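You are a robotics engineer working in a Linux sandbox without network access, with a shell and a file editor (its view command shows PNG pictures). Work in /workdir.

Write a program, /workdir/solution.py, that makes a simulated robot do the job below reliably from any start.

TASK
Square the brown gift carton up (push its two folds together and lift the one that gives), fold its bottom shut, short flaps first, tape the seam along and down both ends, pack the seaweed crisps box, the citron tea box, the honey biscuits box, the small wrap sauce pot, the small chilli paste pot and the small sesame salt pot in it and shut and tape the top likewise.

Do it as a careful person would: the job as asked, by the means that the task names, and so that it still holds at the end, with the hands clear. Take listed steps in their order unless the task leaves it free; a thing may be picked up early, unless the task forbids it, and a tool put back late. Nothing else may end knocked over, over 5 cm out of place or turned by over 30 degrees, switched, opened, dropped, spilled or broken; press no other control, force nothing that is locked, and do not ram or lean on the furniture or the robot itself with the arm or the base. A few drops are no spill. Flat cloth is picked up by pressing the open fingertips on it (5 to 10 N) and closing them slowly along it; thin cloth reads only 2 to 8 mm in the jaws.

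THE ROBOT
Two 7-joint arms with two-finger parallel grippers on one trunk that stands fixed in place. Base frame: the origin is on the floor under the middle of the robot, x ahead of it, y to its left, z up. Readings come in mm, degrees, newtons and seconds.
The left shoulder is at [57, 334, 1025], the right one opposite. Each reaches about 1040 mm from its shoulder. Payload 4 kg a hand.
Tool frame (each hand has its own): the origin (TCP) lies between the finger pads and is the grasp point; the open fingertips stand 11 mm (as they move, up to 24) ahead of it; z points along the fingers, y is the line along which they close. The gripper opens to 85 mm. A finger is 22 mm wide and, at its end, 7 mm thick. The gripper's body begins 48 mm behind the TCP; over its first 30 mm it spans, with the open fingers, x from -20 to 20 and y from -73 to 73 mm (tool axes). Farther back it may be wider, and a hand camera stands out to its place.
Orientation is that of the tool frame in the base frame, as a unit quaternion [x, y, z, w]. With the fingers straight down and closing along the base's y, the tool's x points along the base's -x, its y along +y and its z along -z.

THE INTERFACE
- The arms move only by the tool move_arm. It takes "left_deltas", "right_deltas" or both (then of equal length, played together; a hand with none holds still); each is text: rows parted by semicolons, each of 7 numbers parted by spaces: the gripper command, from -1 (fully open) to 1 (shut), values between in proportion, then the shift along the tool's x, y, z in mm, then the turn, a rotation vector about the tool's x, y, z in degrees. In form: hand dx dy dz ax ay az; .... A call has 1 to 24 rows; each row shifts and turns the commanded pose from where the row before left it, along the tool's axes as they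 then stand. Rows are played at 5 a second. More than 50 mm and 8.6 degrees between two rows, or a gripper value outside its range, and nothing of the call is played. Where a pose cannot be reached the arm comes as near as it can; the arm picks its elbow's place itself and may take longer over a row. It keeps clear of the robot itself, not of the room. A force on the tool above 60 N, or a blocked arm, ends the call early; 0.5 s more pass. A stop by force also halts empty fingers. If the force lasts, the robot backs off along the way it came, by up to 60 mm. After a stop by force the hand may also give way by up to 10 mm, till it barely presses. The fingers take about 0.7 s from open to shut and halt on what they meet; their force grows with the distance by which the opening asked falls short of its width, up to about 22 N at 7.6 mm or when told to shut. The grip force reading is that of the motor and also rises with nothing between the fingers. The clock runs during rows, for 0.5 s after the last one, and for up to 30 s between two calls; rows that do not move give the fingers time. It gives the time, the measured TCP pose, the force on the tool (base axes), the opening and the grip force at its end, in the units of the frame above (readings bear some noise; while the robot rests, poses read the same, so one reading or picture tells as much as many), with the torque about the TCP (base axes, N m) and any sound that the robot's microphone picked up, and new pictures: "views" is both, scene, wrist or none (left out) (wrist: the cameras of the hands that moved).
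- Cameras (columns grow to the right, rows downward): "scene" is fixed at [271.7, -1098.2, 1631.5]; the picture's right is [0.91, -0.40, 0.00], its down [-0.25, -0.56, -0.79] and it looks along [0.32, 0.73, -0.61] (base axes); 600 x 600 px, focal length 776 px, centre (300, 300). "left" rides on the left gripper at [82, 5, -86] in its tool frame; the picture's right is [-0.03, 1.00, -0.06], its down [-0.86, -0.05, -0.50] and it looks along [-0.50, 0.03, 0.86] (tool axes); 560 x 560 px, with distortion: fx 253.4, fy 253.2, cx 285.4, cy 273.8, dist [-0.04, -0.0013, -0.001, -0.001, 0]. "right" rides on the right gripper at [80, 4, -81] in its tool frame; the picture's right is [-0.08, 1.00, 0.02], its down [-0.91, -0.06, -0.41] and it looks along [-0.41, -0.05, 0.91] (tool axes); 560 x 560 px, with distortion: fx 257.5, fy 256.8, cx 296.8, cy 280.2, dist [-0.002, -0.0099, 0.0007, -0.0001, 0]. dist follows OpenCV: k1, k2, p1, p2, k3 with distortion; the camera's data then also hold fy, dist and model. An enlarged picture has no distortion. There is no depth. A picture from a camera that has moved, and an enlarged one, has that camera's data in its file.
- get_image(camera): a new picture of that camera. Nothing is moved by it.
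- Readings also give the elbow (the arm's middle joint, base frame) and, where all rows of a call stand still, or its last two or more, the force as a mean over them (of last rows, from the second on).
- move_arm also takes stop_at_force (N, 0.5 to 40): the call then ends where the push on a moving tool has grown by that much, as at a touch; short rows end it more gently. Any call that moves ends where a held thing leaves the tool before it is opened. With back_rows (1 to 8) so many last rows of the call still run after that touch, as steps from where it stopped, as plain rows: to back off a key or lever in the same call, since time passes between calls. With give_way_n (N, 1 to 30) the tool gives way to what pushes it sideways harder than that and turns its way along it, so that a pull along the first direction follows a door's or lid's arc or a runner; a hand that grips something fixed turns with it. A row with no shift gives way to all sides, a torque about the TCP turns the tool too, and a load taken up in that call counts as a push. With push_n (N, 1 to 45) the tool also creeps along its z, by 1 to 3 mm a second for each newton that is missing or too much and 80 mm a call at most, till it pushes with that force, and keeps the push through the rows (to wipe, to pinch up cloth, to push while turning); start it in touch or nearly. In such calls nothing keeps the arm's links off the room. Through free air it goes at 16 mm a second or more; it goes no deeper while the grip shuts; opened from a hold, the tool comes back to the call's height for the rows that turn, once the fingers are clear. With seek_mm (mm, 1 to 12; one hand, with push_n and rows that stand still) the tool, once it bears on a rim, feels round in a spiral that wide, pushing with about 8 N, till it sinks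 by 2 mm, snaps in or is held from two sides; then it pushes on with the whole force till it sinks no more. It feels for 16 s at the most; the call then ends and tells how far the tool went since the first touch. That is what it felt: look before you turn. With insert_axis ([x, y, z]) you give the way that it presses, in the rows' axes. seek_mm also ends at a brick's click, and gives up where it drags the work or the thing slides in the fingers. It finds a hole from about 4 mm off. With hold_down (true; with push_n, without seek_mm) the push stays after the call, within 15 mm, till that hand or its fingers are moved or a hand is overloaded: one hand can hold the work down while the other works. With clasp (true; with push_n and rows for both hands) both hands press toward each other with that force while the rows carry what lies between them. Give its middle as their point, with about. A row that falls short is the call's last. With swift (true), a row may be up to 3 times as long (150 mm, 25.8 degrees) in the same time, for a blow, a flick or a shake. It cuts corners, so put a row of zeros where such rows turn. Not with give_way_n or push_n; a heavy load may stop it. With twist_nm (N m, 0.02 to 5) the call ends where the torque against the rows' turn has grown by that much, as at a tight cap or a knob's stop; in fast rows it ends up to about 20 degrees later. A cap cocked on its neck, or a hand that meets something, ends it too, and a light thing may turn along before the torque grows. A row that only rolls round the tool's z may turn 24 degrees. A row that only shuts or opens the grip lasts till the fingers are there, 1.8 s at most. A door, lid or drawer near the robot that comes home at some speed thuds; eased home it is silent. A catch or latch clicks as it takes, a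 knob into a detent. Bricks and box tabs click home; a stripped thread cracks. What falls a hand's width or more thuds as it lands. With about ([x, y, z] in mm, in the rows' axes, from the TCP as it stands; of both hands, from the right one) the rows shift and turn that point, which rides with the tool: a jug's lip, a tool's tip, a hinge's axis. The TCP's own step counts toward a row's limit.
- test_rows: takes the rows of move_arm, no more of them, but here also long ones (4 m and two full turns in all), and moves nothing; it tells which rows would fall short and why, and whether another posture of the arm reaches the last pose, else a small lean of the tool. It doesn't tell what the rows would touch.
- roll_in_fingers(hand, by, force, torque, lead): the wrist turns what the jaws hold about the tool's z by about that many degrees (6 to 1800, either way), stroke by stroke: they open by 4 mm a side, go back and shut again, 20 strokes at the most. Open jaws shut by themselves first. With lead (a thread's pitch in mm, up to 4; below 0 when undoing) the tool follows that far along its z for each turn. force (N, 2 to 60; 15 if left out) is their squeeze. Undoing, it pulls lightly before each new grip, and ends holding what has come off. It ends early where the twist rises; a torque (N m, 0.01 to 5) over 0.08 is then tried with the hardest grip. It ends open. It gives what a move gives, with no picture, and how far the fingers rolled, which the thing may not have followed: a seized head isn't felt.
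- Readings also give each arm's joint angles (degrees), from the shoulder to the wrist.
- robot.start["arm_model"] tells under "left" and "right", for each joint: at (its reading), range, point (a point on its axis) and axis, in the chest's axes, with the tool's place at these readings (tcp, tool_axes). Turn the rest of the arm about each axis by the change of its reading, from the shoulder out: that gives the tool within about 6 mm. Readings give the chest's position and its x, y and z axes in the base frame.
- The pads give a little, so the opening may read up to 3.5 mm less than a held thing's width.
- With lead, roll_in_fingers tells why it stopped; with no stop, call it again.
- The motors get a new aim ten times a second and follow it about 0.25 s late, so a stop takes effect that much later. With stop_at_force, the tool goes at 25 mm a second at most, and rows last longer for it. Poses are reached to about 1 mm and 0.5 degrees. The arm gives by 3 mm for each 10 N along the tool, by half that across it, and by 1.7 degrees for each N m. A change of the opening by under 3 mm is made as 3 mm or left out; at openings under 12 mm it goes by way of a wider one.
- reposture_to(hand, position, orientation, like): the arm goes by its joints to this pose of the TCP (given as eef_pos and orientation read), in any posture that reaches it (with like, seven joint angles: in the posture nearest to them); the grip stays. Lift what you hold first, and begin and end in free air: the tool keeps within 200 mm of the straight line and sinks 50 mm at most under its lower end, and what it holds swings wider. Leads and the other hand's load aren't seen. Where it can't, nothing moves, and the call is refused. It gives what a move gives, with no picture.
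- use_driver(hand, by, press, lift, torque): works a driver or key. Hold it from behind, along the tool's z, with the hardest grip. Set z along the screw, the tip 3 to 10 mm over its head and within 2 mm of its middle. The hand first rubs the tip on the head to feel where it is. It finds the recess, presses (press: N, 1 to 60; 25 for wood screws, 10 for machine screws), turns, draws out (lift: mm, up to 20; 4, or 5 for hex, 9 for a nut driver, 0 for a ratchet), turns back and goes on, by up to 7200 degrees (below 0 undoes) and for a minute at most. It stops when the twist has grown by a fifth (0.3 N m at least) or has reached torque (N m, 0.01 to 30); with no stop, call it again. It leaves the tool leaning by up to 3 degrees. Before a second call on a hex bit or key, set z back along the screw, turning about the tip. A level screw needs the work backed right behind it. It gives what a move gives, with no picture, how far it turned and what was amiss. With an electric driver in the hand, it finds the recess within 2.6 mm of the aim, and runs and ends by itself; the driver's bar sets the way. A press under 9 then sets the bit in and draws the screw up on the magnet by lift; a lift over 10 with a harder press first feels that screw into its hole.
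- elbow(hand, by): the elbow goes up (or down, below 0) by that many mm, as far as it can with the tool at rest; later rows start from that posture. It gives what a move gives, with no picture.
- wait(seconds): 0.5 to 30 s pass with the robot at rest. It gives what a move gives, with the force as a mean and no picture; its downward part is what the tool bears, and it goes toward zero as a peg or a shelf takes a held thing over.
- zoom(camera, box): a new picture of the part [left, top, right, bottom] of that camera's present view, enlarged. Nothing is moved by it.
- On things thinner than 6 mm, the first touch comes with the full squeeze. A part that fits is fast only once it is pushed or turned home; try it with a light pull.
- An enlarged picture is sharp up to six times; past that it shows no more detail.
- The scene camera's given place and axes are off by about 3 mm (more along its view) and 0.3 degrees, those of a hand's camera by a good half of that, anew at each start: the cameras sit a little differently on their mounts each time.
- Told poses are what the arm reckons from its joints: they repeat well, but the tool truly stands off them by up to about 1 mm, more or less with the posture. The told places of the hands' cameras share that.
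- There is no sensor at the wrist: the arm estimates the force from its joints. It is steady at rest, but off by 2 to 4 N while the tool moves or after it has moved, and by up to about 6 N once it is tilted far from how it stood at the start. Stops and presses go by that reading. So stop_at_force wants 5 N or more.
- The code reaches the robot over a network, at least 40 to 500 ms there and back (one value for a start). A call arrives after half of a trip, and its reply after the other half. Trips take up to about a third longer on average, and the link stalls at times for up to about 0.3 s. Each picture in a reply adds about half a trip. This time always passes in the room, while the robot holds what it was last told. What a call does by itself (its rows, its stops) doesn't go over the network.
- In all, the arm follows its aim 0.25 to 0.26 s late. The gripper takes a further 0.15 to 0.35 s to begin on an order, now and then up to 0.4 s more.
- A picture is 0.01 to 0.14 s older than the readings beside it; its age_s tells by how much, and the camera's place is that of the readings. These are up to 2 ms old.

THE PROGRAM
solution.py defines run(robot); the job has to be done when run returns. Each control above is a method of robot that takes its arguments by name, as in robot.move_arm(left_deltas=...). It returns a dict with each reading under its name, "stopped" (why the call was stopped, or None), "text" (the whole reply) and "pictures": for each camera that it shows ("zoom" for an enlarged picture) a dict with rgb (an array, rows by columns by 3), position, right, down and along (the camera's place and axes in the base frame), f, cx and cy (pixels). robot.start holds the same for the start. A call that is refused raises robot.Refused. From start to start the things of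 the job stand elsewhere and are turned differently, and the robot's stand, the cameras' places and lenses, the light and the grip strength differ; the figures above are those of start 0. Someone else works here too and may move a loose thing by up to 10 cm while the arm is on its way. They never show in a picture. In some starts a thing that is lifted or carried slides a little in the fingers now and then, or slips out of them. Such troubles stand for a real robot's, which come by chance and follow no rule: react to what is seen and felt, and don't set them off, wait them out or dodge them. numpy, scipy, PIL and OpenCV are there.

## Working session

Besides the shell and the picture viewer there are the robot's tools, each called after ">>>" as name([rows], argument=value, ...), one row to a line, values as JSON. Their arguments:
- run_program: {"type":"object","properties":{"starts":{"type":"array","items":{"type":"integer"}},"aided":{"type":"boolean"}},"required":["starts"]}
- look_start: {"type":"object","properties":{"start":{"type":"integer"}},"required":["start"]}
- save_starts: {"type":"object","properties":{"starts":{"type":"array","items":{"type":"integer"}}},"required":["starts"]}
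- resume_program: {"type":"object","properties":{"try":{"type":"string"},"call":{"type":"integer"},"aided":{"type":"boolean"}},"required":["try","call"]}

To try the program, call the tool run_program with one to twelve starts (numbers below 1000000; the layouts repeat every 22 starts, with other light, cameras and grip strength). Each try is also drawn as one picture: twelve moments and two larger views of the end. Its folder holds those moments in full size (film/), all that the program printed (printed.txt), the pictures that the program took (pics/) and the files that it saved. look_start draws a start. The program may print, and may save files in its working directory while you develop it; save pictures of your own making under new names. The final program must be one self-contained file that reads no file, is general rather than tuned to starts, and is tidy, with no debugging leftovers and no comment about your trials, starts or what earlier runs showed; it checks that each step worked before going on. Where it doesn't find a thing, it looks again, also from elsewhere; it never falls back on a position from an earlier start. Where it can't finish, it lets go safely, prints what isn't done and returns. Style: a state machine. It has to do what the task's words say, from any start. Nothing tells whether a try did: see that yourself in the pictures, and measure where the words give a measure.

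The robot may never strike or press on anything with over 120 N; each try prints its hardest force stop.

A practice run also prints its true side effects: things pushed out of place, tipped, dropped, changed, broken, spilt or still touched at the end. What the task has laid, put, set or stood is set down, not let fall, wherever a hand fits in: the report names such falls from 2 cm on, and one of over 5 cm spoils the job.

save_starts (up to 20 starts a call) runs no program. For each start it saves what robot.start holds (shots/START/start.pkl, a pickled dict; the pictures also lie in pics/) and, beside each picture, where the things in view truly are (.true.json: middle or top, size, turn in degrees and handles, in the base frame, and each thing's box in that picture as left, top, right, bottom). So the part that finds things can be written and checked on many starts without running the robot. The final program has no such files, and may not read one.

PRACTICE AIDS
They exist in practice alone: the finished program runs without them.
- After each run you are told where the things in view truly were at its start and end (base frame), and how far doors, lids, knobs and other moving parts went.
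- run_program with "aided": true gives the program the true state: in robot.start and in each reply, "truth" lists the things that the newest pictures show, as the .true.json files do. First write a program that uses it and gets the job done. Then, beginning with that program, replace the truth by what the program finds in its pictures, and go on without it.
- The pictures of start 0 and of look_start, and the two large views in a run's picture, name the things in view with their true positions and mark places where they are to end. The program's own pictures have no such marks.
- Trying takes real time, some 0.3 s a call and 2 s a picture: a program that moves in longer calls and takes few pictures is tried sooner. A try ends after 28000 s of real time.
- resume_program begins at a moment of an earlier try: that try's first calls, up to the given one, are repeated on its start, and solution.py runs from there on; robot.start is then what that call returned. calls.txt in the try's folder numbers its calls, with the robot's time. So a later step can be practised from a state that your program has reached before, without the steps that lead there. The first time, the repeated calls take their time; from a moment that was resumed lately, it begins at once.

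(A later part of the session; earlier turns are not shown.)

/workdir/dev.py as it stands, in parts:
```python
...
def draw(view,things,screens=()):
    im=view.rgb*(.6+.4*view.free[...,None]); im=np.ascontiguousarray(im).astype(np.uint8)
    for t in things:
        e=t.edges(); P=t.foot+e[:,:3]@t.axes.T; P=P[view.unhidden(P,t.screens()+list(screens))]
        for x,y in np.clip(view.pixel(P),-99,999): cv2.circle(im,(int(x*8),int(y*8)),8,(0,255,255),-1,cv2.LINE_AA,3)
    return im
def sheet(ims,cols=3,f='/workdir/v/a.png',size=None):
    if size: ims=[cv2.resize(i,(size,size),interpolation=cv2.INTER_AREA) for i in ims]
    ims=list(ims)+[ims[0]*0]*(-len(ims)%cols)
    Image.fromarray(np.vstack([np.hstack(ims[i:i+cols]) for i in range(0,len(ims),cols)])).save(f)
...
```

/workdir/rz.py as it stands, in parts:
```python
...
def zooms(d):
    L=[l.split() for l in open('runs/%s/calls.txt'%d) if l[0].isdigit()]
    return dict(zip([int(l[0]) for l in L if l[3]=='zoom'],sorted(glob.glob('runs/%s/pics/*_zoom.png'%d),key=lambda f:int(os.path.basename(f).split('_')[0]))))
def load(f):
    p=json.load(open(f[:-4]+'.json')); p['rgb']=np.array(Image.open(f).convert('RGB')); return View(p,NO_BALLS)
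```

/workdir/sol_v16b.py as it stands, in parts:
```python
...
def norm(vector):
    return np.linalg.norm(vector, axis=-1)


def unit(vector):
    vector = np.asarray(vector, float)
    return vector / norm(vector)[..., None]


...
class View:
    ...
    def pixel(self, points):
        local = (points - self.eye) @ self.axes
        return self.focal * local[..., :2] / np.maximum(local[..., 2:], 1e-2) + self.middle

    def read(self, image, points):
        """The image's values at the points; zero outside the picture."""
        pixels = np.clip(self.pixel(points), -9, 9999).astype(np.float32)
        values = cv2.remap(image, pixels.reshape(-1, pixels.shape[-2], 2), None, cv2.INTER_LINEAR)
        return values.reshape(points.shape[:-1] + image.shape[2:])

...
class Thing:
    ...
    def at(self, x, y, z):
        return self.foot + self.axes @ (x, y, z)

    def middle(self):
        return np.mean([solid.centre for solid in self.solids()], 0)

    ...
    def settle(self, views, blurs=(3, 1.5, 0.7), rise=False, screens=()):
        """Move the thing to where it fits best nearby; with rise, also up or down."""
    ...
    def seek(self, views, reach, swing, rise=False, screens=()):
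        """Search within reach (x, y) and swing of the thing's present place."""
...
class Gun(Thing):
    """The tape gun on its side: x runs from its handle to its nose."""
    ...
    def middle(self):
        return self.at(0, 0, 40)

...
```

View /workdir/v/a.png

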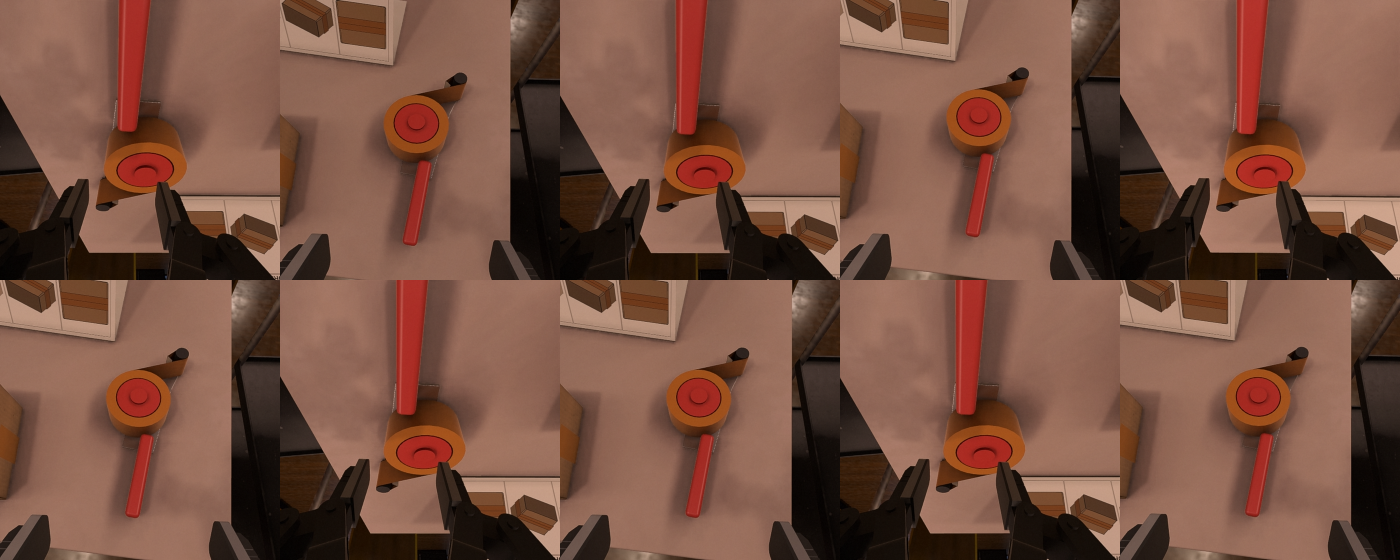

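```bash
cd /workdir && cat dev.py | head -60; sed -n 90,140p harness.py; sed -n 88,116p src/e_bench.py; grep -n "^class Gun" -A62 src/d_things.py | cut -d- -f2- | cut -c1-170
```

```text
import os
os.environ['OMP_NUM_THREADS']=os.environ['OPENBLAS_NUM_THREADS']='1'
import glob,pickle,time,sys,json
for _f in sorted(glob.glob('/workdir/src/*.py')): exec(compile(open(_f).read(),_f,'exec'))
np.set_printoptions(precision=1,suppress=True,linewidth=200)
from PIL import Image
def draw(view,things,screens=()):
    im=view.rgb*(.6+.4*view.free[...,None]); im=np.ascontiguousarray(im).astype(np.uint8)
    for t in things:
        e=t.edges(); P=t.foot+e[:,:3]@t.axes.T; P=P[view.unhidden(P,t.screens()+list(screens))]
        for x,y in np.clip(view.pixel(P),-99,999): cv2.circle(im,(int(x*8),int(y*8)),8,(0,255,255),-1,cv2.LINE_AA,3)
    return im
def sheet(ims,cols=3,f='/workdir/v/a.png',size=None):
    if size: ims=[cv2.resize(i,(size,size),interpolation=cv2.INTER_AREA) for i in ims]
    ims=list(ims)+[ims[0]*0]*(-len(ims)%cols)
    Image.fromarray(np.vstack([np.hstack(ims[i:i+cols]) for i in range(0,len(ims),cols)])).save(f)
Good.lie=0
        finally:
            if was=='survey':
                log('  survey',*['%s %.2f'%(t.NAME[-3:],t.score)+(' '+error(t) if error(t) and max(map(abs,map(float,re.findall(r'-?[\d.]+',error(t))[:3])))>3 else '') for t in job.things()])
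            keep(was,job.things())
    checkpoint(job,'!'*failed+(state or 'end'))
    return job
def probe(job,tag='',cams=('scene',),save=False):
    rig=job.rig; seen={}
    for c in cams:
        r=rig.call('get_image',camera=c); seen.update({t['name'].replace('brown gift ',''):t for t in r['truth']})
        if save: Image.fromarray(r['pictures'][c]['rgb']).save('p_%03d_%s.jpg'%(N[0],c))
    FRESH[:]=list(seen); TRUTH.update(seen); C=job.carton; A=C.axes
    at=''
    for k in('carton','carton back wall'):
        if k in seen: at+=' %s'%((np.array(seen[k]['centre'])-C.foot)@A)+(' y%.0f'%(seen[k]['yaw']-C.yaw) if k=='carton' else '')
    log('  P',N[0],tag,angles(),at,*[f"{h[0]} lag{rig.lag(h)@A} F{rig.force(h)@A}" for h in HANDS])
def stepwise(job,cams=('scene',),every=3):
    """every listed pose becomes a call of its own, followed by a probe"""
    mv=Rig.move
    def move(s,paths,**k):
        n=len(list(paths.values())[0])
        for i in range(0,n,every):
            r=mv(s,{h:list(p)[i:i+every] for h,p in paths.items()},**k)
            if max(norm(s.lag(h)) for h in HANDS)>1.6: probe(job,[x.lineno for x in traceback.extract_stack() if 'f_job' in x.filename][-1],cams)
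        return r
    Rig.move=move
def gunshot(job,tag=''):
    rig=job.rig; v=rig.view('right'); VIEWS.pop(); p,A=rig.pose('right'); g,G=job.grip; R=A@G.T; o=p-R@g; t=TRUTH.get('red tape gun')
    c,h=[(np.array(x)-o)@R for x in (t['centre'],t['handles'][0])]
    pickle.dump((v.raw,(p,A),job.grip,c,h),open('g_%03d.pkl'%N[0],'wb'))
    log('  G',N[0],tag,c,h,'th%.1f'%np.degrees(np.arctan2(h[2]-c[2],c[0]-h[0])),rig.reading['right_gripper_force'])
_sg=Gun.seen_grip
def sg(v,pose,grip):
    try: return _sg(v,pose,grip)
    finally:
        t=TRUTH.get('red tape gun'); th=''; c=h=None
        if t: R=pose[1]@grip[1].T; c,h=[(np.array(x)-pose[0])@R+grip[0] for x in (t['centre'],t['handles'][0])]; th='true %s %.1f'%(c,np.degrees(np.arctan2(h[2]-c[2],c[0]-h[0])))
        pickle.dump((v.raw,pose,grip,c,h),open('g_%03d.pkl'%N[0],'wb')); log('  ',N[0],'grip',Gun.note[0],'s=%.2f'%Gun.note[1],th)
Gun.seen_grip=staticmethod(sg)

def dropping(robot,plan):
    """dev only: let go of the gun part way through the given carries; plan maps (state,taped) to a count"""
    rnd=np.random.default_rng(int(abs(robot.start['right_eef_pos'][0])*10)); tr=Rig.travel; plan=Counter(plan)
    def travel(s,hand,way,pose):
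        fr=sys._getframe(3); key=fr.f_code.co_name,getattr(fr.f_locals.get('self'),'taped',0)
        if hand=='right' and len(s.load[hand]) and plan[key]>0:
            plan[key]-=1; way=way[:max(2,int(len(way)*rnd.uniform(.1,.95)))]; p,R=s.arm[hand].forward(way[-1])[:2]
            tr(s,hand,way,(p[0],R[0])); s.load[hand]=NO_BALLS; s.jaws(right=60); s.call('wait',seconds=1.5); log('DROPPED',N[0],p[0])
            raise Trouble('dropped')
        return tr(s,hand,way,pose)
    Rig.travel=travel
        def way(slant, more):
            toward = self.homeward(hand, point, swing + more)
            axes = leaning(toward, slant + 14)
            return [(point + 380 * (UP * cosd(slant) + toward * sind(slant)) - axes @ EYE, axes)] * 2

        others = None if alone else self.rig.balls(OTHER[hand])
        choice = self.plan(hand, way, (slants, (0, 20, -20, 40, -40)), self.solids(), width=85, wanted=35, others=others)
        self.reach(hand, way(*choice), 85, alone)
        return self.rig.view(hand, point, radius)

    def screens(self, thing):
        """Solids that may hide the thing."""
        return self.carton.screens() if isinstance(thing, (Good, Gun)) else []

    def locate(self, guesses, hands=HANDS):
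        """Look for a thing that may have been moved; of several guesses at it, gives the one that fits best."""
        views, first = [], guesses[0]
        for attempt, (reach, swing) in enumerate(((110, 15), (160, 45), (220, -25))):
            for hand, side in zip(hands[::-1], (1, -1)):
                views.append(self.gaze(hand, first.middle(), first.RADIUS + reach - 50, side * swing, alone=len(hands) > 1))
            found = deepcopy(guesses)
            for thing in found:
                thing.seek(views, reach, min(thing.SWING * (attempt + 1), 180), screens=self.screens(thing))
                thing.refine(views)
            thing = max(found, key=lambda thing: thing.score + 0.03 * (thing is found[0]))
            if thing.score > thing.SURE:
                return thing
        raise Trouble('the %s is not to be found' % first.NAME)

53:class Gun(Thing):
    """The tape gun on its side: x runs from its handle to its nose."""
    NAME, RADIUS, BLUR = 'tape gun', 170, 7
    ROLLER, ROLLER_RADIUS = np.array([141.5, -50.5, 32.0]), 12

    def shape(self):
        roll = [block((36, 10, 29), (105, 44, 58), turn(UP, yaw)) for yaw in (0, 45, 90, 135)]
        return roll + [block((-88, -16.5, 29), (130, 22, 34)), block((112, -32, 29), (84, 62, 58)),
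                       block((-20, -17, 2), (56, 50, 4))]

    def middle(self):
        return self.at(0, 0, 40)

    @staticmethod
    def grip(tilt):
        """The pose of a hand on the handle, in the gun's own frame; its camera looks along the handle.

        The fingertips rest on the base plate and against the roll, or the gun's weight would turn it in a weak grip.
        """
        axes = leaning(-X, tilt, 180)
        ahead, _, below = np.abs(axes) @ (11, 0, fingertip(22))
        return np.array([-16 - ahead, -16.5, 4 + below]), axes

    @staticmethod
    def seen_grip(view, pose, grip):
        """The grip as the hand's camera shows it: the gun's weight turns it in the fingers, and it may slide."""
        sides = np.vstack([line(*[(x - 170, y, 38.5) for x in np.geomspace(30, 135, 21)]) for y in (-27.5, -5.5)])
        ends = [line((x, y, z), (x, y + 11, z), spacing=1) for x, y, z in ((-153, -22, 22), (-23, -22, 44), (-38, 10, 0))]
        edges = np.vstack([sides, *ends, circle((36, 10, 5), 52.5, 2)[50:75]])
        points = edges[:, :3] - grip[0]
        inward = -np.sign(points) * Y * (np.arange(len(edges)) < len(sides))[:, None]
        red = np.clip(2 * np.log((view.rgb[..., 0] + 5) / (view.rgb[..., 1] + 5)), 0.6, 1.8)
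        slips = np.array(list(product(steps(-4, 14, 3), (1,), steps(-6, 2, 2), (0,), steps(-14, 14, 1), (-1, 0, 1))))
        nudges = np.array(list(product(*[{0, -size, size} for size in (1, 0.7, 1, 0, 0.6, 0.4)])))
        to_base = grip[1] @ pose[1].T
        for blur in np.geomspace(1.2, 0.25, 7):
            spins = Rotation.from_rotvec(np.radians(slips[:, 3:])).as_matrix().transpose(0, 2, 1)
            inside, rim, outside = (pose[0] + ((points + s * blur * inward) @ spins + slips[:, None, :3]) @ to_base for s in (1, 0, -1))
            scores = view.read(red, inside) - view.read(red, outside) + view.match(rim, edges[:, 3:] @ spins @ to_base, blur)
            scores = scores.mean(1) - 0.006 * norm(slips)
            slip, spin = slips[scores.argmax()], spins[scores.argmax()]
            slips = np.vstack(slips[np.argsort(-scores)[:int(25 * blur)], None] + blur * nudges)
        Gun.note = slip, scores.max(), rim[scores.argmax()]
        if scores.max() < 0.35 or abs(slip[4]) > 12:
            raise Trouble('the tape gun has turned too far in the fingers')
        return grip[0] - spin @ slip[:3], spin @ grip[1]

    def way_down(self, grip, cant, short=False):
        """The way to that pose, or to just behind it; for more reach, the hand may cant sideways a little."""
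        canted = self.axes @ turn(X, cant)
        pose = self.at(*grip[0] + short * np.array([-6, 0, 4])), canted @ grip[1]
        return [shifted(pose, 110 * canted @ UP if short else 70 * UP), pose]

    def balls(self):
        """They leave room for the nose to droop."""
        rim = [(*((36, 10, z) + 38 * heading(a)), 15) for a in range(0, 360, 30) for z in (15, 43)]
        nose = [(x, y, z, 12) for x, y in (self.ROLLER[:2], (120, -30), (98, -30)) for z in (-35, -12, 12, 46)]
        return np.array(rim + nose + [(x, -16.5, 29, 17) for x in (-140, -115, -90, -65)])

    def screens(self):
        return []

    def edges(self):
```

```bash
cd /workdir && grep -n "^class Thing" -A125 src/*.py | cut -d- -f3- | cut -c1-170; sed -n 150,182p src/e_bench.py
```

```text
src/c_sight.py:86:class Thing:
    """Something on the table: its foot point, its yaw, and its shape in its own upright frame."""
    NAME, RADIUS, SWING, BLUR, SURE = 'thing', 200, 30, 6, 0.2

    def __init__(self, foot, yaw):
        self.foot, self.yaw, self.angle, self.score = np.array(foot, float), float(yaw), {}, 0.0

    @property
    def axes(self):
        return turn(UP, self.yaw)

    def at(self, x, y, z):
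        return self.foot + self.axes @ (x, y, z)

    def middle(self):
        return np.mean([solid.centre for solid in self.solids()], 0)

    def shape(self):
        """Solids that hold the thing."""
        raise NotImplementedError

    def solids(self):
        return placed(self.shape(), self.foot, self.axes)

    def edges(self):
        return np.vstack([outline(solid) for solid in self.shape()])

    def screens(self):
        """Solids that hide its own edges."""
        return self.solids()

    def rate(self, views, places, blur, screens=()):
        """For each place (x, y, z, yaw), the share of the thing's edges that the views bear out."""
        edges, axes, screens = self.edges(), self.axes, self.screens() + list(screens)
        spins = Rotation.from_rotvec(np.radians(places[:, 3:]) * UP).as_matrix().transpose(0, 2, 1)
        total, seen, expected = np.zeros(len(places)), np.zeros(len(places)), 1
        for view in views:
            shown = edges[view.unhidden(self.foot + edges[:, :3] @ axes.T, screens)]
            shown = shown[np.random.default_rng(0).permutation(len(shown))[:max(70, 120000 // len(places))]]
            weights = norm(np.cross(unit(self.foot + shown[:, :3] @ axes.T - view.eye), shown[:, 3:] @ axes.T))
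            expected += weights.sum()
            for first in range(0, len(places) if len(shown) else 0, 4000):
                part = slice(first, first + 4000)
                points = shown[:, :3] @ spins[part] + places[part, None, :3]
                total[part] += view.match(points, shown[:, 3:] @ spins[part], blur) @ weights
                seen[part] += view.read(view.free, points) @ weights
        return total / (0.7 * seen + 0.3 * expected)

    def settle(self, views, blurs=(3, 1.5, 0.7), rise=False, screens=()):
        """Move the thing to where it fits best nearby; with rise, also up or down."""
        lever = np.radians(norm(self.edges()[:, :2]).max())
        moves = np.array(list(product((0, -1, 1), (0, -1, 1), (0, -1, 1) if rise else (0,), (0, -1 / lever, 1 / lever))))
        for blur in blurs:
            for _ in range(6):
                places = np.append(self.foot, self.yaw) + np.vstack([moves * blur / 3, moves * blur])
                scores = self.rate(views, places, blur, screens)
                best = scores.argmax()
                self.foot, self.yaw, self.score = places[best, :3], places[best, 3], scores[best]
                if best == 0:
                    break
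        return self.score

    def seek(self, views, reach, swing, rise=False, screens=()):
        """Search within reach (x, y) and swing of the thing's present place."""
        blur, lever = self.BLUR, np.radians(norm(self.edges()[:, :2]).mean())
        spans = [np.unique(steps(-r, r, 1.5 * blur)) for r in np.broadcast_to(reach, 2)]
        moves = np.array(list(product(*spans, (0,), np.unique(steps(-swing, swing, 1.7 * blur / lever)))))
        starts = [np.append(self.foot, self.yaw)]
        places = starts[0] + moves
        scores = self.rate(views, places, blur, screens)
        for _ in range(4):
            starts.append(places[scores.argmax()])
            scores[norm((places - starts[-1]) * (1, 1, 1, lever)) < 3 * blur] = -9
        fits = []
        for place in starts:
            self.foot, self.yaw = place[:3], place[3]
            self.settle(views, (0.6 * blur, 1.5), rise, screens)
            fits.append((self.score, self.foot, self.yaw))
        self.score, self.foot, self.yaw = max(fits, key=lambda fit: fit[0])
        return self.settle(views, (0.7,), rise, screens)

    def tune(self, views, name, values, blur=1.2, screens=()):
        """Set one of the thing's own angles to the value that fits best."""
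        scores = []
        for self.angle[name] in values:
            scores.append(self.rate(views, np.append(self.foot, self.yaw)[None], blur, screens)[0])
        self.angle[name] = values[int(np.argmax(scores))]
        return self.angle[name]

    def refine(self, views):
        """Fit the thing's own angles, if it has any."""


        floor, sides = self.table.foot[2], ((-45, (35, 45, 25)), (0, (8, 18, 28, 55)), (45, (35, 45, 25)))
        for x, y, _ in centres:
            gun = FallenGun((x, y, floor), 0)
            with suppress(Trouble):
                for reach, order in ((320, sides), (180, sides[::-1]), (180, sides)):
                    gun.search([self.gaze('right', gun.middle(), reach, *side) for side in order], reach, floor, self.rig.random)
                    if reach < 320 and not 0.8 < gun.score / gun.SURE < 1.4:
                        break
                if gun.score > gun.SURE:
                    return gun
        raise Trouble('the tape gun is not to be found')

    def find_goods(self, views, probe, count):
        """The best matches round the probe for goods of its kind that lie as it does, not in the carton or behind the board."""
        places, found = places_round(probe, 130, 5, np.unique(steps(-probe.SWING, probe.SWING, 10))), []
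        places[:, 2] = self.floor(places)
        scores = probe.rate(views, places, probe.BLUR)
        for thing, back, half in ((self.carton, 0, (120, 95)), (self.sign, 300, (230, 300))):
            scores[(np.abs((places[:, :3] - thing.at(0, back, 0)) @ thing.axes)[:, :2] < half).all(1)] = -9
        for _ in range(count + 7):
            for other in self.goods + found:
                scores[norm(places[:, :2] - other.foot[:2]) < 40] = -9
            place = places[scores.argmax()]
            scores[norm(places[:, :2] - place[:2]) < 12] = -9
            good = moved(probe, place[:3], place[3])
            good.settle(views, rise=len(views) > 1, screens=self.screens(probe))
            good.refine(views)
            good.score += 0.025 * (len(views) - 1)
            if good.score > good.SURE and abs(good.foot[2] - place[2]) < 12:
                good.foot[2] = max(good.foot[2], place[2])
                found.append(good)
        return found
```

```bash
cd /workdir && sed -n 140,200p harness.py; cat rz.py | head -30; sed -n 1,50p src/c_sight.py; sed -n 115,135p src/d_things.py; grep -n "def recover" -A75 src/f_job.py | cut -c1-170
```

```text
    Rig.travel=travel

def dropping_goods(robot,which,seed=0,shares=None):
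    """dev only: let go of goods part way through their carries (numbered from 0)"""
    rnd=np.random.default_rng(seed); tr=Rig.travel; n=[-1]
    def travel(s,hand,way,pose):
        fr=sys._getframe(3)
        if len(s.load[hand]) and fr.f_code.co_name=='pack':
            n[0]+=1
            if n[0] in which:
                way=way[:max(2,int(len(way)*(shares[list(which).index(n[0])] if shares else rnd.uniform(.05,1.05))))]; p,R=s.arm[hand].forward(way[-1])[:2]
                tr(s,hand,way,(p[0],R[0])); r=s.call('get_image',camera=hand)
                name=min((t for t in r['truth'] if t['name'][-3:] in('box','pot') and 'goal' not in t['name']),key=lambda t:norm(p[0]-t['centre']))['name']
                s.load[hand]=NO_BALLS; s.jaws(**{hand:min(85,s.width(hand)+6)}); s.call('wait',seconds=3)
                T={t['name']:t for c in('scene','left','right') for t in s.call('get_image',camera=c)['truth']}.get(name,{}); C=fr.f_locals['self'].carton
                log('DROPPED',N[0],name,'from',(p[0]-C.foot)@C.axes,'to',T and (np.array(T['centre'])-C.foot)@C.axes,'tilt',T.get('tilt'))
                raise Trouble('dropped')
        return tr(s,hand,way,pose)
    Rig.travel=travel
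Good.lie=0
_fa=Bench.find_all_goods; _fg=Bench.find_goods
def fg(s,views,probe,count):
    if len(views)>1 and not probe.lie: pickle.dump(([v.raw for v in views],s.things(),probe,dict(TRUTH)),open('w_%03d.pkl'%N[0],'wb'))
    return _fg(s,views,probe,count)
def fa(s,*a):
    try: return _fa(s,*a)
    finally:
        if a[1:] and a[1]: log('  ',N[0],'goods',*['%s%d %.2f %s;'%(g.NAME,g.lie,g.score,error(g)) for g in s.goods])
Bench.find_goods=fg; Bench.find_all_goods=fa
def sync(job,robot,n):
    rig=job.rig; rig.reading.update(robot.start); N[0]=n; job.held={}
    for h in HANDS: rig.aim[h]=rig.pose(h); rig.opening[h]=rig.width(h); rig.load[h]=NO_BALLS
def tipping(job,good,lie,yaw):
    """dev only: lay an upright good over on the table"""
    for spot in job.relay_spots(good,lie):
        for hand in HANDS:
            for tilt,(w,az) in product((55,-35,65),good.GRIPS):
                put,a=job.handling(hand,spot,w,az,tilt,80,good); fetch,b=job.handling(hand,good,w,az,tilt,80,good) if a>-25 else (0,-99)
                if b>-25:
                    job.reach(hand,fetch(),min(85,w+13),then=put()); job.pick_up(hand,good,w,fetch); job.reach(hand,put()); job.set_down(hand,put()); job.goods[job.goods.index(good)]=spot; return spot

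def watching():
    """dev only: the gun's true place in the hand after every move while it is held"""
    cl=Rig.call; J=[None]; gg=Job.grasp_gun
    def grasp(job,grip,then=None):
        J[0]=None; gg(job,grip,then); J[0]=job
        log('   grip',grip[0],'tilt %.0f'%np.degrees(np.arccos(-grip[1][2,2])),'cant',job.cant,'lag',job.rig.lag('right')@job.gun.axes,'w',job.rig.width('right')); gunshot(job,'grasped')
    def call(s,name,**k):
        r=cl(s,name,**k)
        if name!='zoom' and J[0] and J[0].held.get('right') is J[0].gun and type(J[0].gun) is Gun and len(s.load['right']):
            R=s.pose('right')[1]@J[0].grip[1].T; gunshot(J[0],name[:4]+' down %s'%(-R[2]).round(2).tolist())
        return r
    Job.grasp_gun=grasp; Rig.call=call
# views of an unaided try, by call number
from dev import *
def zooms(d):
    L=[l.split() for l in open('runs/%s/calls.txt'%d) if l[0].isdigit()]
    return dict(zip([int(l[0]) for l in L if l[3]=='zoom'],sorted(glob.glob('runs/%s/pics/*_zoom.png'%d),key=lambda f:int(os.path.basename(f).split('_')[0]))))
def load(f):
    p=json.load(open(f[:-4]+'.json')); p['rgb']=np.array(Image.open(f).convert('RGB')); return View(p,NO_BALLS)
# ---------------------------------------------------------------- sight

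class View:
    """A picture without distortion, its camera, and a map of its edges that leaves out the robot."""

    def __init__(self, picture, robot_balls):
        self.rgb = picture['rgb'].astype(np.float32)
        self.eye = np.asarray(picture['position'], float)
        self.axes = np.column_stack([picture[key] for key in ('right', 'down', 'along')])
        self.focal, self.middle = picture['f'], np.array([picture['cx'], picture['cy']]) - 0.5
        rows, columns = self.rgb.shape[:2]
        pixels = np.stack(np.meshgrid(np.arange(2, columns, 5), np.arange(2, rows, 5)), -1)
        rays = unit(np.dstack([(pixels - self.middle) / self.focal, np.ones(pixels.shape[:2])])) @ self.axes.T
        to_ball, radius = robot_balls[:, :3] - self.eye, robot_balls[:, 3] + 5
        ahead = to_ball @ self.axes[:, 2] > 25
        hidden = (rays @ to_ball[ahead].T > np.sqrt(np.abs(norm(to_ball) ** 2 - radius ** 2))[ahead]).any(-1)
        self.free = cv2.resize((~hidden).astype(np.float32), (columns, rows))
        self.red = np.clip(2.5 * np.log((self.rgb[..., 0] + 5) / (self.rgb[..., 1] + 15)) - 1.1, 0, 1) * self.free
        self.maps = {0: self.edge_map() * self.free[..., None]}

    def edge_map(self):
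        """Each edge as a vector at twice the angle of its normal, of length up to 1 whatever its contrast."""
        smooth = cv2.GaussianBlur(np.log(self.rgb + 40), (0, 0), 1.1)
        gx, gy = cv2.Sobel(smooth, -1, 1, 0, scale=1 / 8), cv2.Sobel(smooth, -1, 0, 1, scale=1 / 8)
        xx, xy, yy = (gx * gx).sum(2), (gx * gy).sum(2), (gy * gy).sum(2)
        scale = cv2.dilate(xx + yy, np.ones((5, 5))) + 12 * np.median(xx + yy) + 1e-4
        return np.dstack([(xx - yy) / scale, 2 * xy / scale])

    def pixel(self, points):
        local = (points - self.eye) @ self.axes
        return self.focal * local[..., :2] / np.maximum(local[..., 2:], 1e-2) + self.middle

    def read(self, image, points):
        """The image's values at the points; zero outside the picture."""
        pixels = np.clip(self.pixel(points), -9, 9999).astype(np.float32)
        values = cv2.remap(image, pixels.reshape(-1, pixels.shape[-2], 2), None, cv2.INTER_LINEAR)
        return values.reshape(points.shape[:-1] + image.shape[2:])

    def unhidden(self, points, solids):
        seen = np.ones(len(points), bool)
        for solid in solids:
            start, ray = (points - solid.centre) @ solid.axes, (self.eye - points) @ solid.axes + 1e-9
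            a, b = (solid.half - 0.4 - start) / ray, (0.4 - solid.half - start) / ray
            seen &= np.maximum(np.minimum(a, b).max(1), 0) > np.minimum(np.maximum(a, b).min(1), 1)
        return seen

    def match(self, points, directions, blur):
        """How well the picture bears out an edge at each point (-1 to 1), within about blur mm."""
        sigma = blur * self.focal / norm(points.reshape(-1, 3)[::7].mean(0) - self.eye)
        level = int(np.clip(np.round(2 * np.log2(sigma + 1e-3) + 1), 0, 10))
    def edges(self):
        handle = line((-151, -27, 43), (-25, -27, 43), (-25, -6, 43), (-151, -6, 43), (-151, -27, 43), spacing=5)
        return np.vstack([handle, circle((36, 10, 55), 52.5), circle((36, 10, 55), 37), circle((141.5, -50.5, 57), 12, 4)])


class FallenGun(Gun):
    """The gun in whatever way it has come to rest."""
    HANDLE, SURE = block((-88, -16.5, 29), (126, 21, 30)), 0.19
    axes = np.eye(3)

    def hold(self, side, tilt, roll):
        """The pose of a hand that comes at the handle from any side."""
        return backed((self.at(-66, -16.5, 29), self.axes @ turn(X, side) @ leaning(-X, tilt, roll)), 10)

    def edges(self):
        rims = [circle((x, y, z), radius, 9) for x, y, radius in ((36, 10, 52.5), (141.5, -50.5, 12)) for z in (5, 55)]
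        plate = line((139, -56, 0), (100, -45, 0), (-38, -33, 0), (-38, 25, 0), (68, 25, 0), (146, -46, 0), spacing=11)
        return np.vstack([outline(self.HANDLE, 18), *rims, circle((36, 10, 55), 37, 9), plate])

    def rate_poses(self, views, edges, floor, centres, rotations, blur):
        """For each pose of the handle, how well its red outline and the gun's edges show in the views.
760:    def recover(self, state):
761-        """Get the hands free and clear after a Trouble; gives the state from which to try again."""
762-        rig = self.rig
763-        if state == 'survey':
764-            return state
765-        if state == 'fold_long_flaps' and rig.opening['left'] < 1:
766-            rig.jaws(left=14)
767-        if state != 'take_gun' or self.held:
768-            self.withdraw('left')
769-        self.put_down()
770-        self.withdraw('right')
771-        if self.gun_astray:
772-            with suppress(Trouble):
773-                self.find_carton()
774-            return 'fetch_gun'
775-        if state in ('draw_gun_aside', 'take_gun', 'stow_gun'):
776-            self.gun = self.locate([self.gun], ('right',))
777-        return state if state == 'take_gun' else 'inspect'
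778-
779-    def give_up(self):
780-        """Let go safely: what cannot be put back is lowered onto whatever is under it."""
781-        with suppress(Trouble, self.rig.robot.Refused):
782-            self.put_down()
783-        for hand in HANDS:
784-            with suppress(Trouble, self.rig.robot.Refused):
785-                if hand in self.held:
786-                    self.rig.touch(hand, (self.table.foot[2] - self.rig.pose(hand)[0][2]) * UP)
787-                    self.release(hand, min(85, self.rig.width(hand) + 12))
788-                if self.table:
789-                    self.withdraw(hand)
790-
791-    def undone(self):
792-        squared = isinstance(self.carton, Carton) and self.carton.angle['corner'] >= 79
793-        parts = {'squaring the carton up': squared, 'shutting and taping its bottom': self.taped > 0,
794-                 'packing %d of the six goods' % (6 - self.packed): self.packed == 6,
795-                 'shutting and taping its top': self.taped > 1, 'putting the tape gun back': not self.gun_home}
796-        return [part for part, done in parts.items() if not done]
797-
798-
799-def run(robot):
800-    job, state, failed, visits = Job(robot), 'survey', False, Counter()
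801-    while state:
802-        stage = state, job.taped, job.packed
803-        visits[stage] += 1
804-        if visits[stage] > (20 if state == 'inspect' else 10):
805-            break
806-        try:
807-            state, failed = job.recover(state) if failed else getattr(job, state)(), False
808-        except (Trouble, robot.Refused) as trouble:
809-            print('Trouble in %s: %s' % (state, trouble))
810-            failed = True
811-    if state:
812-        job.give_up()
813-    print('Not done: %s.' % '; '.join(job.undone()) if job.undone() else 'The carton is packed, shut and taped.')
```

```bash
cd /workdir && cat > t1.py <<'E'
from rz import *
Z=zooms('117_start185'); print(sorted(Z))
ims=[]
v=load(Z[484]); 
for z in (736,739,742):
    g=Gun((694,-533,z),-10); g.seek([v],110,30); print('far z',z,g.foot,g.yaw,g.score)
    for n in (479,487,493):
        c=load(Z[n]); s=deepcopy(g); s.seek([c],85,12); print('   ',n,s.foot-g.foot,'%.1f %.2f'%(s.yaw-g.yaw,s.score))
        if z==739 and n==487: ims+=[draw(v,[g]),draw(c,[g]),draw(c,[s])]
g=Gun((694,-533,739),-10); g.seek([v,load(Z[487])],30,10,rise=True); print('both',g.foot,g.yaw,g.score)
sheet(ims,3)
E
./py t1.py
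```

```text
[2, 4, 7, 9, 11, 16, 17, 35, 39, 46, 47, 63, 67, 73, 74, 84, 88, 93, 94, 102, 103, 128, 137, 182, 185, 187, 189, 197, 198, 207, 211, 218, 219, 228, 232, 234, 239, 248, 254, 259, 268, 274, 277, 297, 306, 312, 316, 321, 324, 326, 328, 331, 335, 340, 358, 364, 368, 381, 387, 390, 413, 426, 432, 437, 440, 445, 446, 454, 455, 479, 484, 487, 490, 493, 496, 499, 502, 505, 508]
far z 736 [ 697.2 -534.4  736. ] -10.670988286138058 0.5825934575159535
    479 [13.7 -4.1  0. ] -0.4 0.42
    487 [13.  -4.5  0. ] -0.5 0.42
    493 [13.8 -4.5  0. ] -0.6 0.38
far z 739 [ 695.8 -534.4  739. ] -10.765162080683751 0.6032208245575682
    479 [11.1 -3.   0. ] -0.2 0.50
    487 [11.1 -3.3  0. ] -0.1 0.50
    493 [12.9 -3.1  0. ] -0.1 0.48
far z 742 [ 694.4 -534.4  742. ] -10.894651048184077 0.5948236772561524
    479 [ 6.3 -2.   0. ] -0.1 0.55
    487 [ 6.2 -2.   0. ] 0.0 0.55
    493 [ 7.7 -2.   0. ] 0.0 0.53
both [ 693.1 -534.6  744.9] -10.861271226508906 0.450278488277694
```

View /workdir/v/a.png

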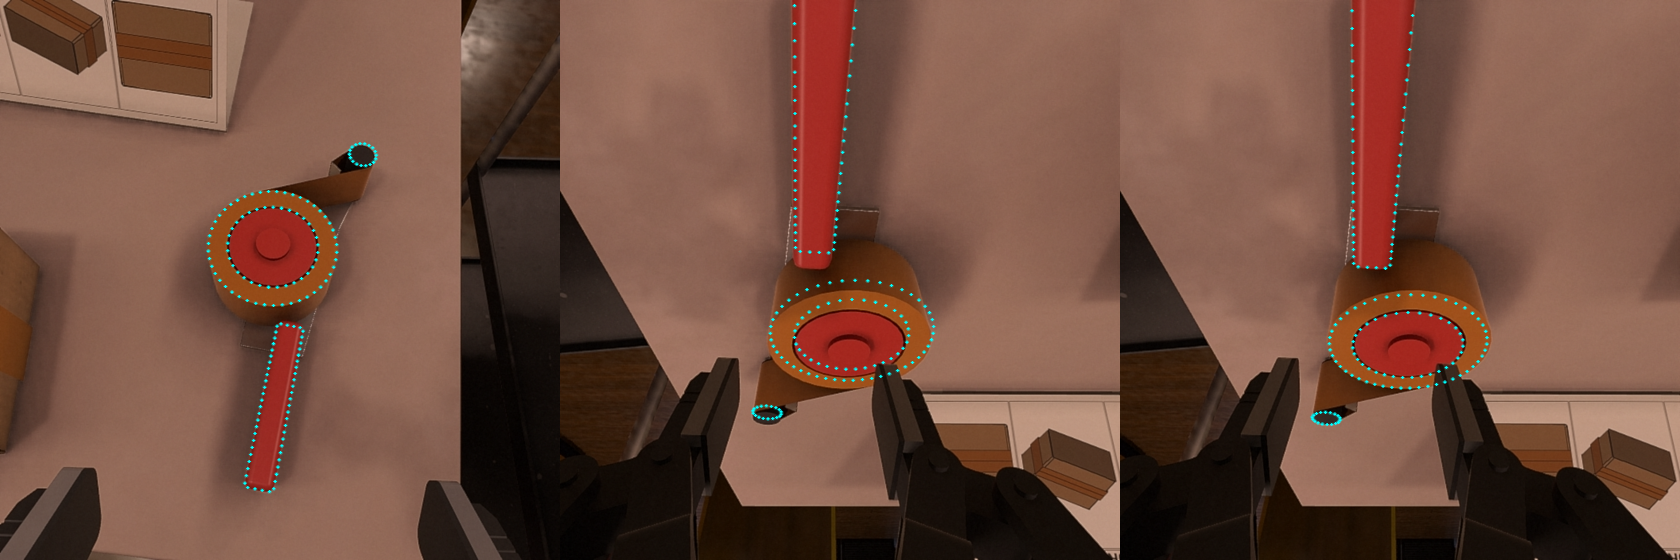

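```bash
cd /workdir && cat > t2.py <<'E'
from rz import *
from multiprocessing import Pool
def one(d):
    d=d[5:]; Z=zooms(d); out=[d]
    J={n:json.load(open(f[:-4]+'.json')) for n,f in Z.items()}
    lay=int(d.split('start')[1])%22
    T=None
    for f in glob.glob('shots/%d/pics/*.true.json'%lay)+glob.glob('shots/%d/*.true.json'%lay):
        L=json.load(open(f)); L=L if isinstance(L,list) else L.get('things',[])
        for t in L:
            if t['name']=='red tape gun': T=t
    if not T: return d+' no truth'
    z=T['foot_top_z'][0]; c=np.array(T['centre']); out.append('z%.1f'%z)
    for n,j in J.items():
        e=np.array(j['position']); a=np.array(j['along'])
        if norm(e[:2]-c[:2])<230 and 150<e[2]-z<270 and a[2]<-.7 and n>20:
            v=load(Z[n]); g=Gun((*c[:2],z),T['yaw']); g.seek([v],85,25)
            if g.score>.25:
                h=deepcopy(g); h.settle([v],(3,1.5,.7),True)
                best=[]
                for dz in range(-8,11,2):
                    k=deepcopy(g); ray=unit(k.at(0,0,50)-v.eye); k.foot=k.foot+ray/ray[2]*dz; k.settle([v],(1.5,.7)); best.append((k.score,dz))
                out.append('[%d: %s s%.2f best dz %d s%.2f]'%(n,(g.foot-c)[:2],g.score,max(best)[1],max(best)[0]))
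    return ' '.join(out)
with Pool(8) as p:
    for r in p.map(one,sorted(glob.glob('runs/117_*')+glob.glob('runs/1[01][0-2]_start185'))): print(r)
E
time ./py t2.py; ls shots | head -30
```

```text
110_start185 no truth
112_start185 no truth
117_start185 no truth
117_start202 no truth
117_start203 no truth
117_start204 no truth
117_start205 no truth
117_start206 no truth
117_start207 no truth
117_start208 no truth
117_start209 no truth
117_start210 no truth
117_start211 no truth
117_start212 no truth
0
1
10
11
12
13
14
15
16
17
18
19
2
20
21
3
4
5
6
7
8
9
real	0m0.967s
user	0m0.354s
sys	0m0.058s
```

```bash
cd /workdir && ls shots/9 shots/9/pics; python3 -c "
import json,glob
f=glob.glob('shots/9/pics/*scene*.true.json')[0]; L=json.load(open(f)); print(type(L), list(L)[:5] if isinstance(L,dict) else L[0]); print(open(f).read().count('tape gun'))"; grep -l "tape gun" shots/*/pics/*.true.json | cut -d/ -f2 | sort -nu | tr '\n' ' '; nproc
```

```text
shots/9:
pics
start.pkl

shots/9/pics:
000_left.json
000_left.png
000_left.true.json
000_right.json
000_right.png
000_right.true.json
000_scene.json
000_scene.png
000_scene.true.json
<class 'dict'> ['time_s', 'things']
0
1 2
```

```bash
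cd /workdir && python3 - <<'E'
s=open('t2.py').read()
a=s.index("    T=None"); b=s.index("    for n,j in J")
s=s[:a]+"""    G={9:(694,-533,739,-10),6:(591,-569,745,8),10:(655,-483,732,1),11:(648,-644,743,-29)}
    if lay not in G: return ''
    c=np.array(G[lay][:3],float); z=c[2]; T={'yaw':G[lay][3]}
"""+s[b:]
s=s.replace("150<e[2]-z<270","130<e[2]-z<290").replace("Pool(8)","Pool(2)")
open('t2.py','w').write(s)
E
time ./py t2.py | grep .
```

```text
110_start185 [127: [ 1.8 -2. ] s0.51 best dz 2 s0.55] [456: [ 7.6 -3.7] s0.53 best dz 2 s0.54]
112_start185 [128: [ 1.9 -2.1] s0.51 best dz 2 s0.56]
117_start185 [128: [ 2.3 -2.1] s0.51 best dz 2 s0.55] [479: [12.8 -4.5] s0.50 best dz 2 s0.53] [487: [12.9 -4.7] s0.50 best dz 4 s0.55] [493: [14.8 -4.5] s0.48 best dz 4 s0.55] [499: [13.1 -4.7] s0.49 best dz 4 s0.55] [505: [13.2 -4.7] s0.50 best dz 4 s0.55]
117_start204 [123: [-2.7  1.4] s0.52 best dz -2 s0.53] [449: [-2.4  0.7] s0.53 best dz -2 s0.54]
117_start207
117_start208
117_start209 [126: [-3.6 -0.1] s0.43 best dz -4 s0.50] [419: [-2.6  0.9] s0.44 best dz -2 s0.50]
real	0m3.429s
user	0m5.741s
sys	0m0.202s
```

```bash
cd /workdir && cmp solution.py sol_v16b.py && cat > t1.py <<'E'
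from rz import *
Z=zooms('117_start185'); ims=[]
for n in (2,4,7,9,11,128,479,484,487):
    v=load(Z[n]); g=Gun((694,-533,739),-10); p=v.pixel(g.middle()[None])[0]
    if 0<p[0]<560 and 0<p[1]<560:
        g.seek([v],60,15); print(n,'eye',v.eye,'ray',unit(g.middle()-v.eye).round(2).tolist(),'fit',g.foot-(694,-533,739),'%.1f %.2f'%(g.yaw,g.score))
        if n in(128,479): ims.append(draw(v,[g]))
sheet(ims,2)
E
./py t1.py; grep -n "GUN_TILT_MERITS =\|CANTS =" src/*.py; grep -n "def stow_gun" -A32 src/f_job.py | cut -c1-170; grep -n "def survey" -A40 src/f_job.py | cut -c1-170
```

```text
2 eye [ 569.5 -555.8 1150.4] ray [0.31, 0.06, -0.95] fit [-3.3  0.9  0. ] -9.8 0.62
4 eye [ 569.1 -285.5 1150.7] ray [0.26, -0.53, -0.81] fit [-4.9  1.9  0. ] -9.5 0.56
9 eye [ 571.   -11.1 1151.1] ray [0.19, -0.8, -0.57] fit [-1.7 -1.2  0. ] -9.1 0.51
128 eye [ 542.4 -523.   930.8] ray [0.71, -0.06, -0.7] fit [ 2.3 -2.1  0. ] -9.9 0.51
479 eye [ 552.1 -526.   930.2] ray [0.71, -0.05, -0.7] fit [12.9 -4.5  0. ] -11.0 0.50
484 eye [ 546.8 -527.1 1123. ] ray [0.4, -0.02, -0.92] fit [ 1.8 -1.4  0. ] -10.8 0.60
487 eye [ 548.5 -522.3  930.5] ray [0.72, -0.07, -0.69] fit [12.9 -4.6  0. ] -10.8 0.50
src/f_job.py:8:GUN_TILT_MERITS = {22: 0, 17: -5, 27: -8, 12: -10}
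539:    def stow_gun(self):
540-        """Lay the gun in its place, or a little nearer if that is at the very end of the arm's reach."""
541-        rig, home = self.rig, self.gun_home or self.gun
542-        for nearer in (0, 6, 12, 18):
543-            spot = moved(home, home.foot + nearer * self.homeward('right', home.foot), home.yaw)
544-            above, down = spot.way_down(self.grip, self.cant)
545-            if rig.arm['right'].follow([above, down])[1][0] > 4:
546-                break
547-        self.reach('right', [above, down], alone=False)
548-        rig.go('right', shifted(down, 6 * UP), step=6)
549-        rig.touch('right', -25 * UP)
550-        self.gun, self.gun_home = spot, None
551-        self.let_gun_go()
552-        return 'inspect'
553-
554-    def fetch_gun(self):
555-        """Take up the gun that has slipped out of the hand, till it lies on its plate in its place again."""
556-        rig, home = self.rig, self.gun_home
557-        gun = self.gun = self.find_fallen_gun([self.gun.foot, home.foot, self.carton.at(0, 180, 0), self.carton.at(-200, 0, 0)])
558-        if gun.axes[2, 2] > 0.98 and max(norm(gun.at(x, 0, 0) - home.at(x, 0, 0)) for x in (-100, 100)) < 22:
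559-            self.gun, self.gun_home, self.gun_astray = self.locate([home], ('right',)), None, False
560-            return 'inspect'
561-
562-        def way(side, skew, tilt, roll):
563-            pose = gun.hold(side + skew, tilt, roll)
564-            return [backed(pose, 80), pose, shifted(pose, (175 - tilt) * UP + 25 * self.homeward('right', pose[0]))]
565-
566-        ranges = RIGHTING, (0, 14, -14, 28, -28, 40, -40), (35, 20, 45, 5, -10, -25, -40), (180, 0)
567-        choice = self.plan('right', way, ranges, self.solids(gun, self.table) + self.table.solids()[:1], width=46, wanted=6)
568-        self.reach('right', way(*choice), 46)
569-        rig.creep('right', way(*choice)[1])
570-        self.take('right', gun, 30)
571-        side, _, tilt, roll = self.grip = choice
40:    def survey(self):
41-        rig, views, aside = self.rig, [], 50 * (0, 1, -1)[self.surveys % 3]
42-        self.surveys += 1
43-        unknown = [block((900, 0, 440), (1100, 3000, 880)), block((1100, 0, 900), (660, 3000, 300))]
44-        for hand, across in (('right', -560), ('right', -290), ('left', 200), ('left', -20)):
45-            axes = leaning(unit(self.homeward(hand, np.array([560, across, 0])) - X), 27)
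46-            pose = np.array([570, across + aside, 1150]) - axes @ EYE, axes
47-            rig.approach(hand, [pose, pose], unknown)
48-            views.append(rig.view(hand))
49-        flat = FlatCarton((650, -280, 740), -95)
50-        flat.seek(views, (150, 320), 45, rise=True)
51-        _, y, z = flat.foot
52-        self.table, self.sign = Table((490, y, z), 0), Sign((880, y, z), -90)
53-        self.tray, self.gun, self.carton = Tray((680, y + 380, z), 0), Gun((700, y - 280, z), 0), flat
54-        for thing, reach, swing in ((self.table, (110, 0), 20), (self.sign, (130, 220), 45), (self.tray, 170, 90), (self.gun, 170, 70)):
55-            thing.seek(views, reach, swing)
56-        for thing in self.things():
57-            if thing.score < thing.SURE:
58-                raise Trouble('the %s is not to be found' % thing.NAME)
59-        self.table.ends = [(thing.foot - self.table.foot) @ self.table.axes[:, 1] + more for thing, more in ((self.gun, -170), (self.tray, 400))]
60-        self.find_all_goods([])
61-        return 'make_room'
62-
63-    def inspect(self):
64-        """See how the carton stands, and go on with what is due."""
65-        carton = self.find_carton()
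66-        if isinstance(carton, FlatCarton):
67-            return 'make_room'
68-        if carton.lying:
69-            return 'square_up' if carton.angle['corner'] < 79 and not self.taped else 'roll_over'
70-        if carton.sealed:
71-            return 'check_tape' if self.taped == carton.floored else 'roll_over'
72-        if carton.floored and self.packed < 6:
73-            return 'count_goods'
74-        if self.work_site()[1] > 25:
75-            return 'bring_back'
76-        if carton.angle['near'] > 20:
77-            return 'press_flaps' if carton.angle['far'] > 25 else 'fold_long_flaps'
78-        return 'fold_short_flaps'
79-
80-    # ---- squaring up
```

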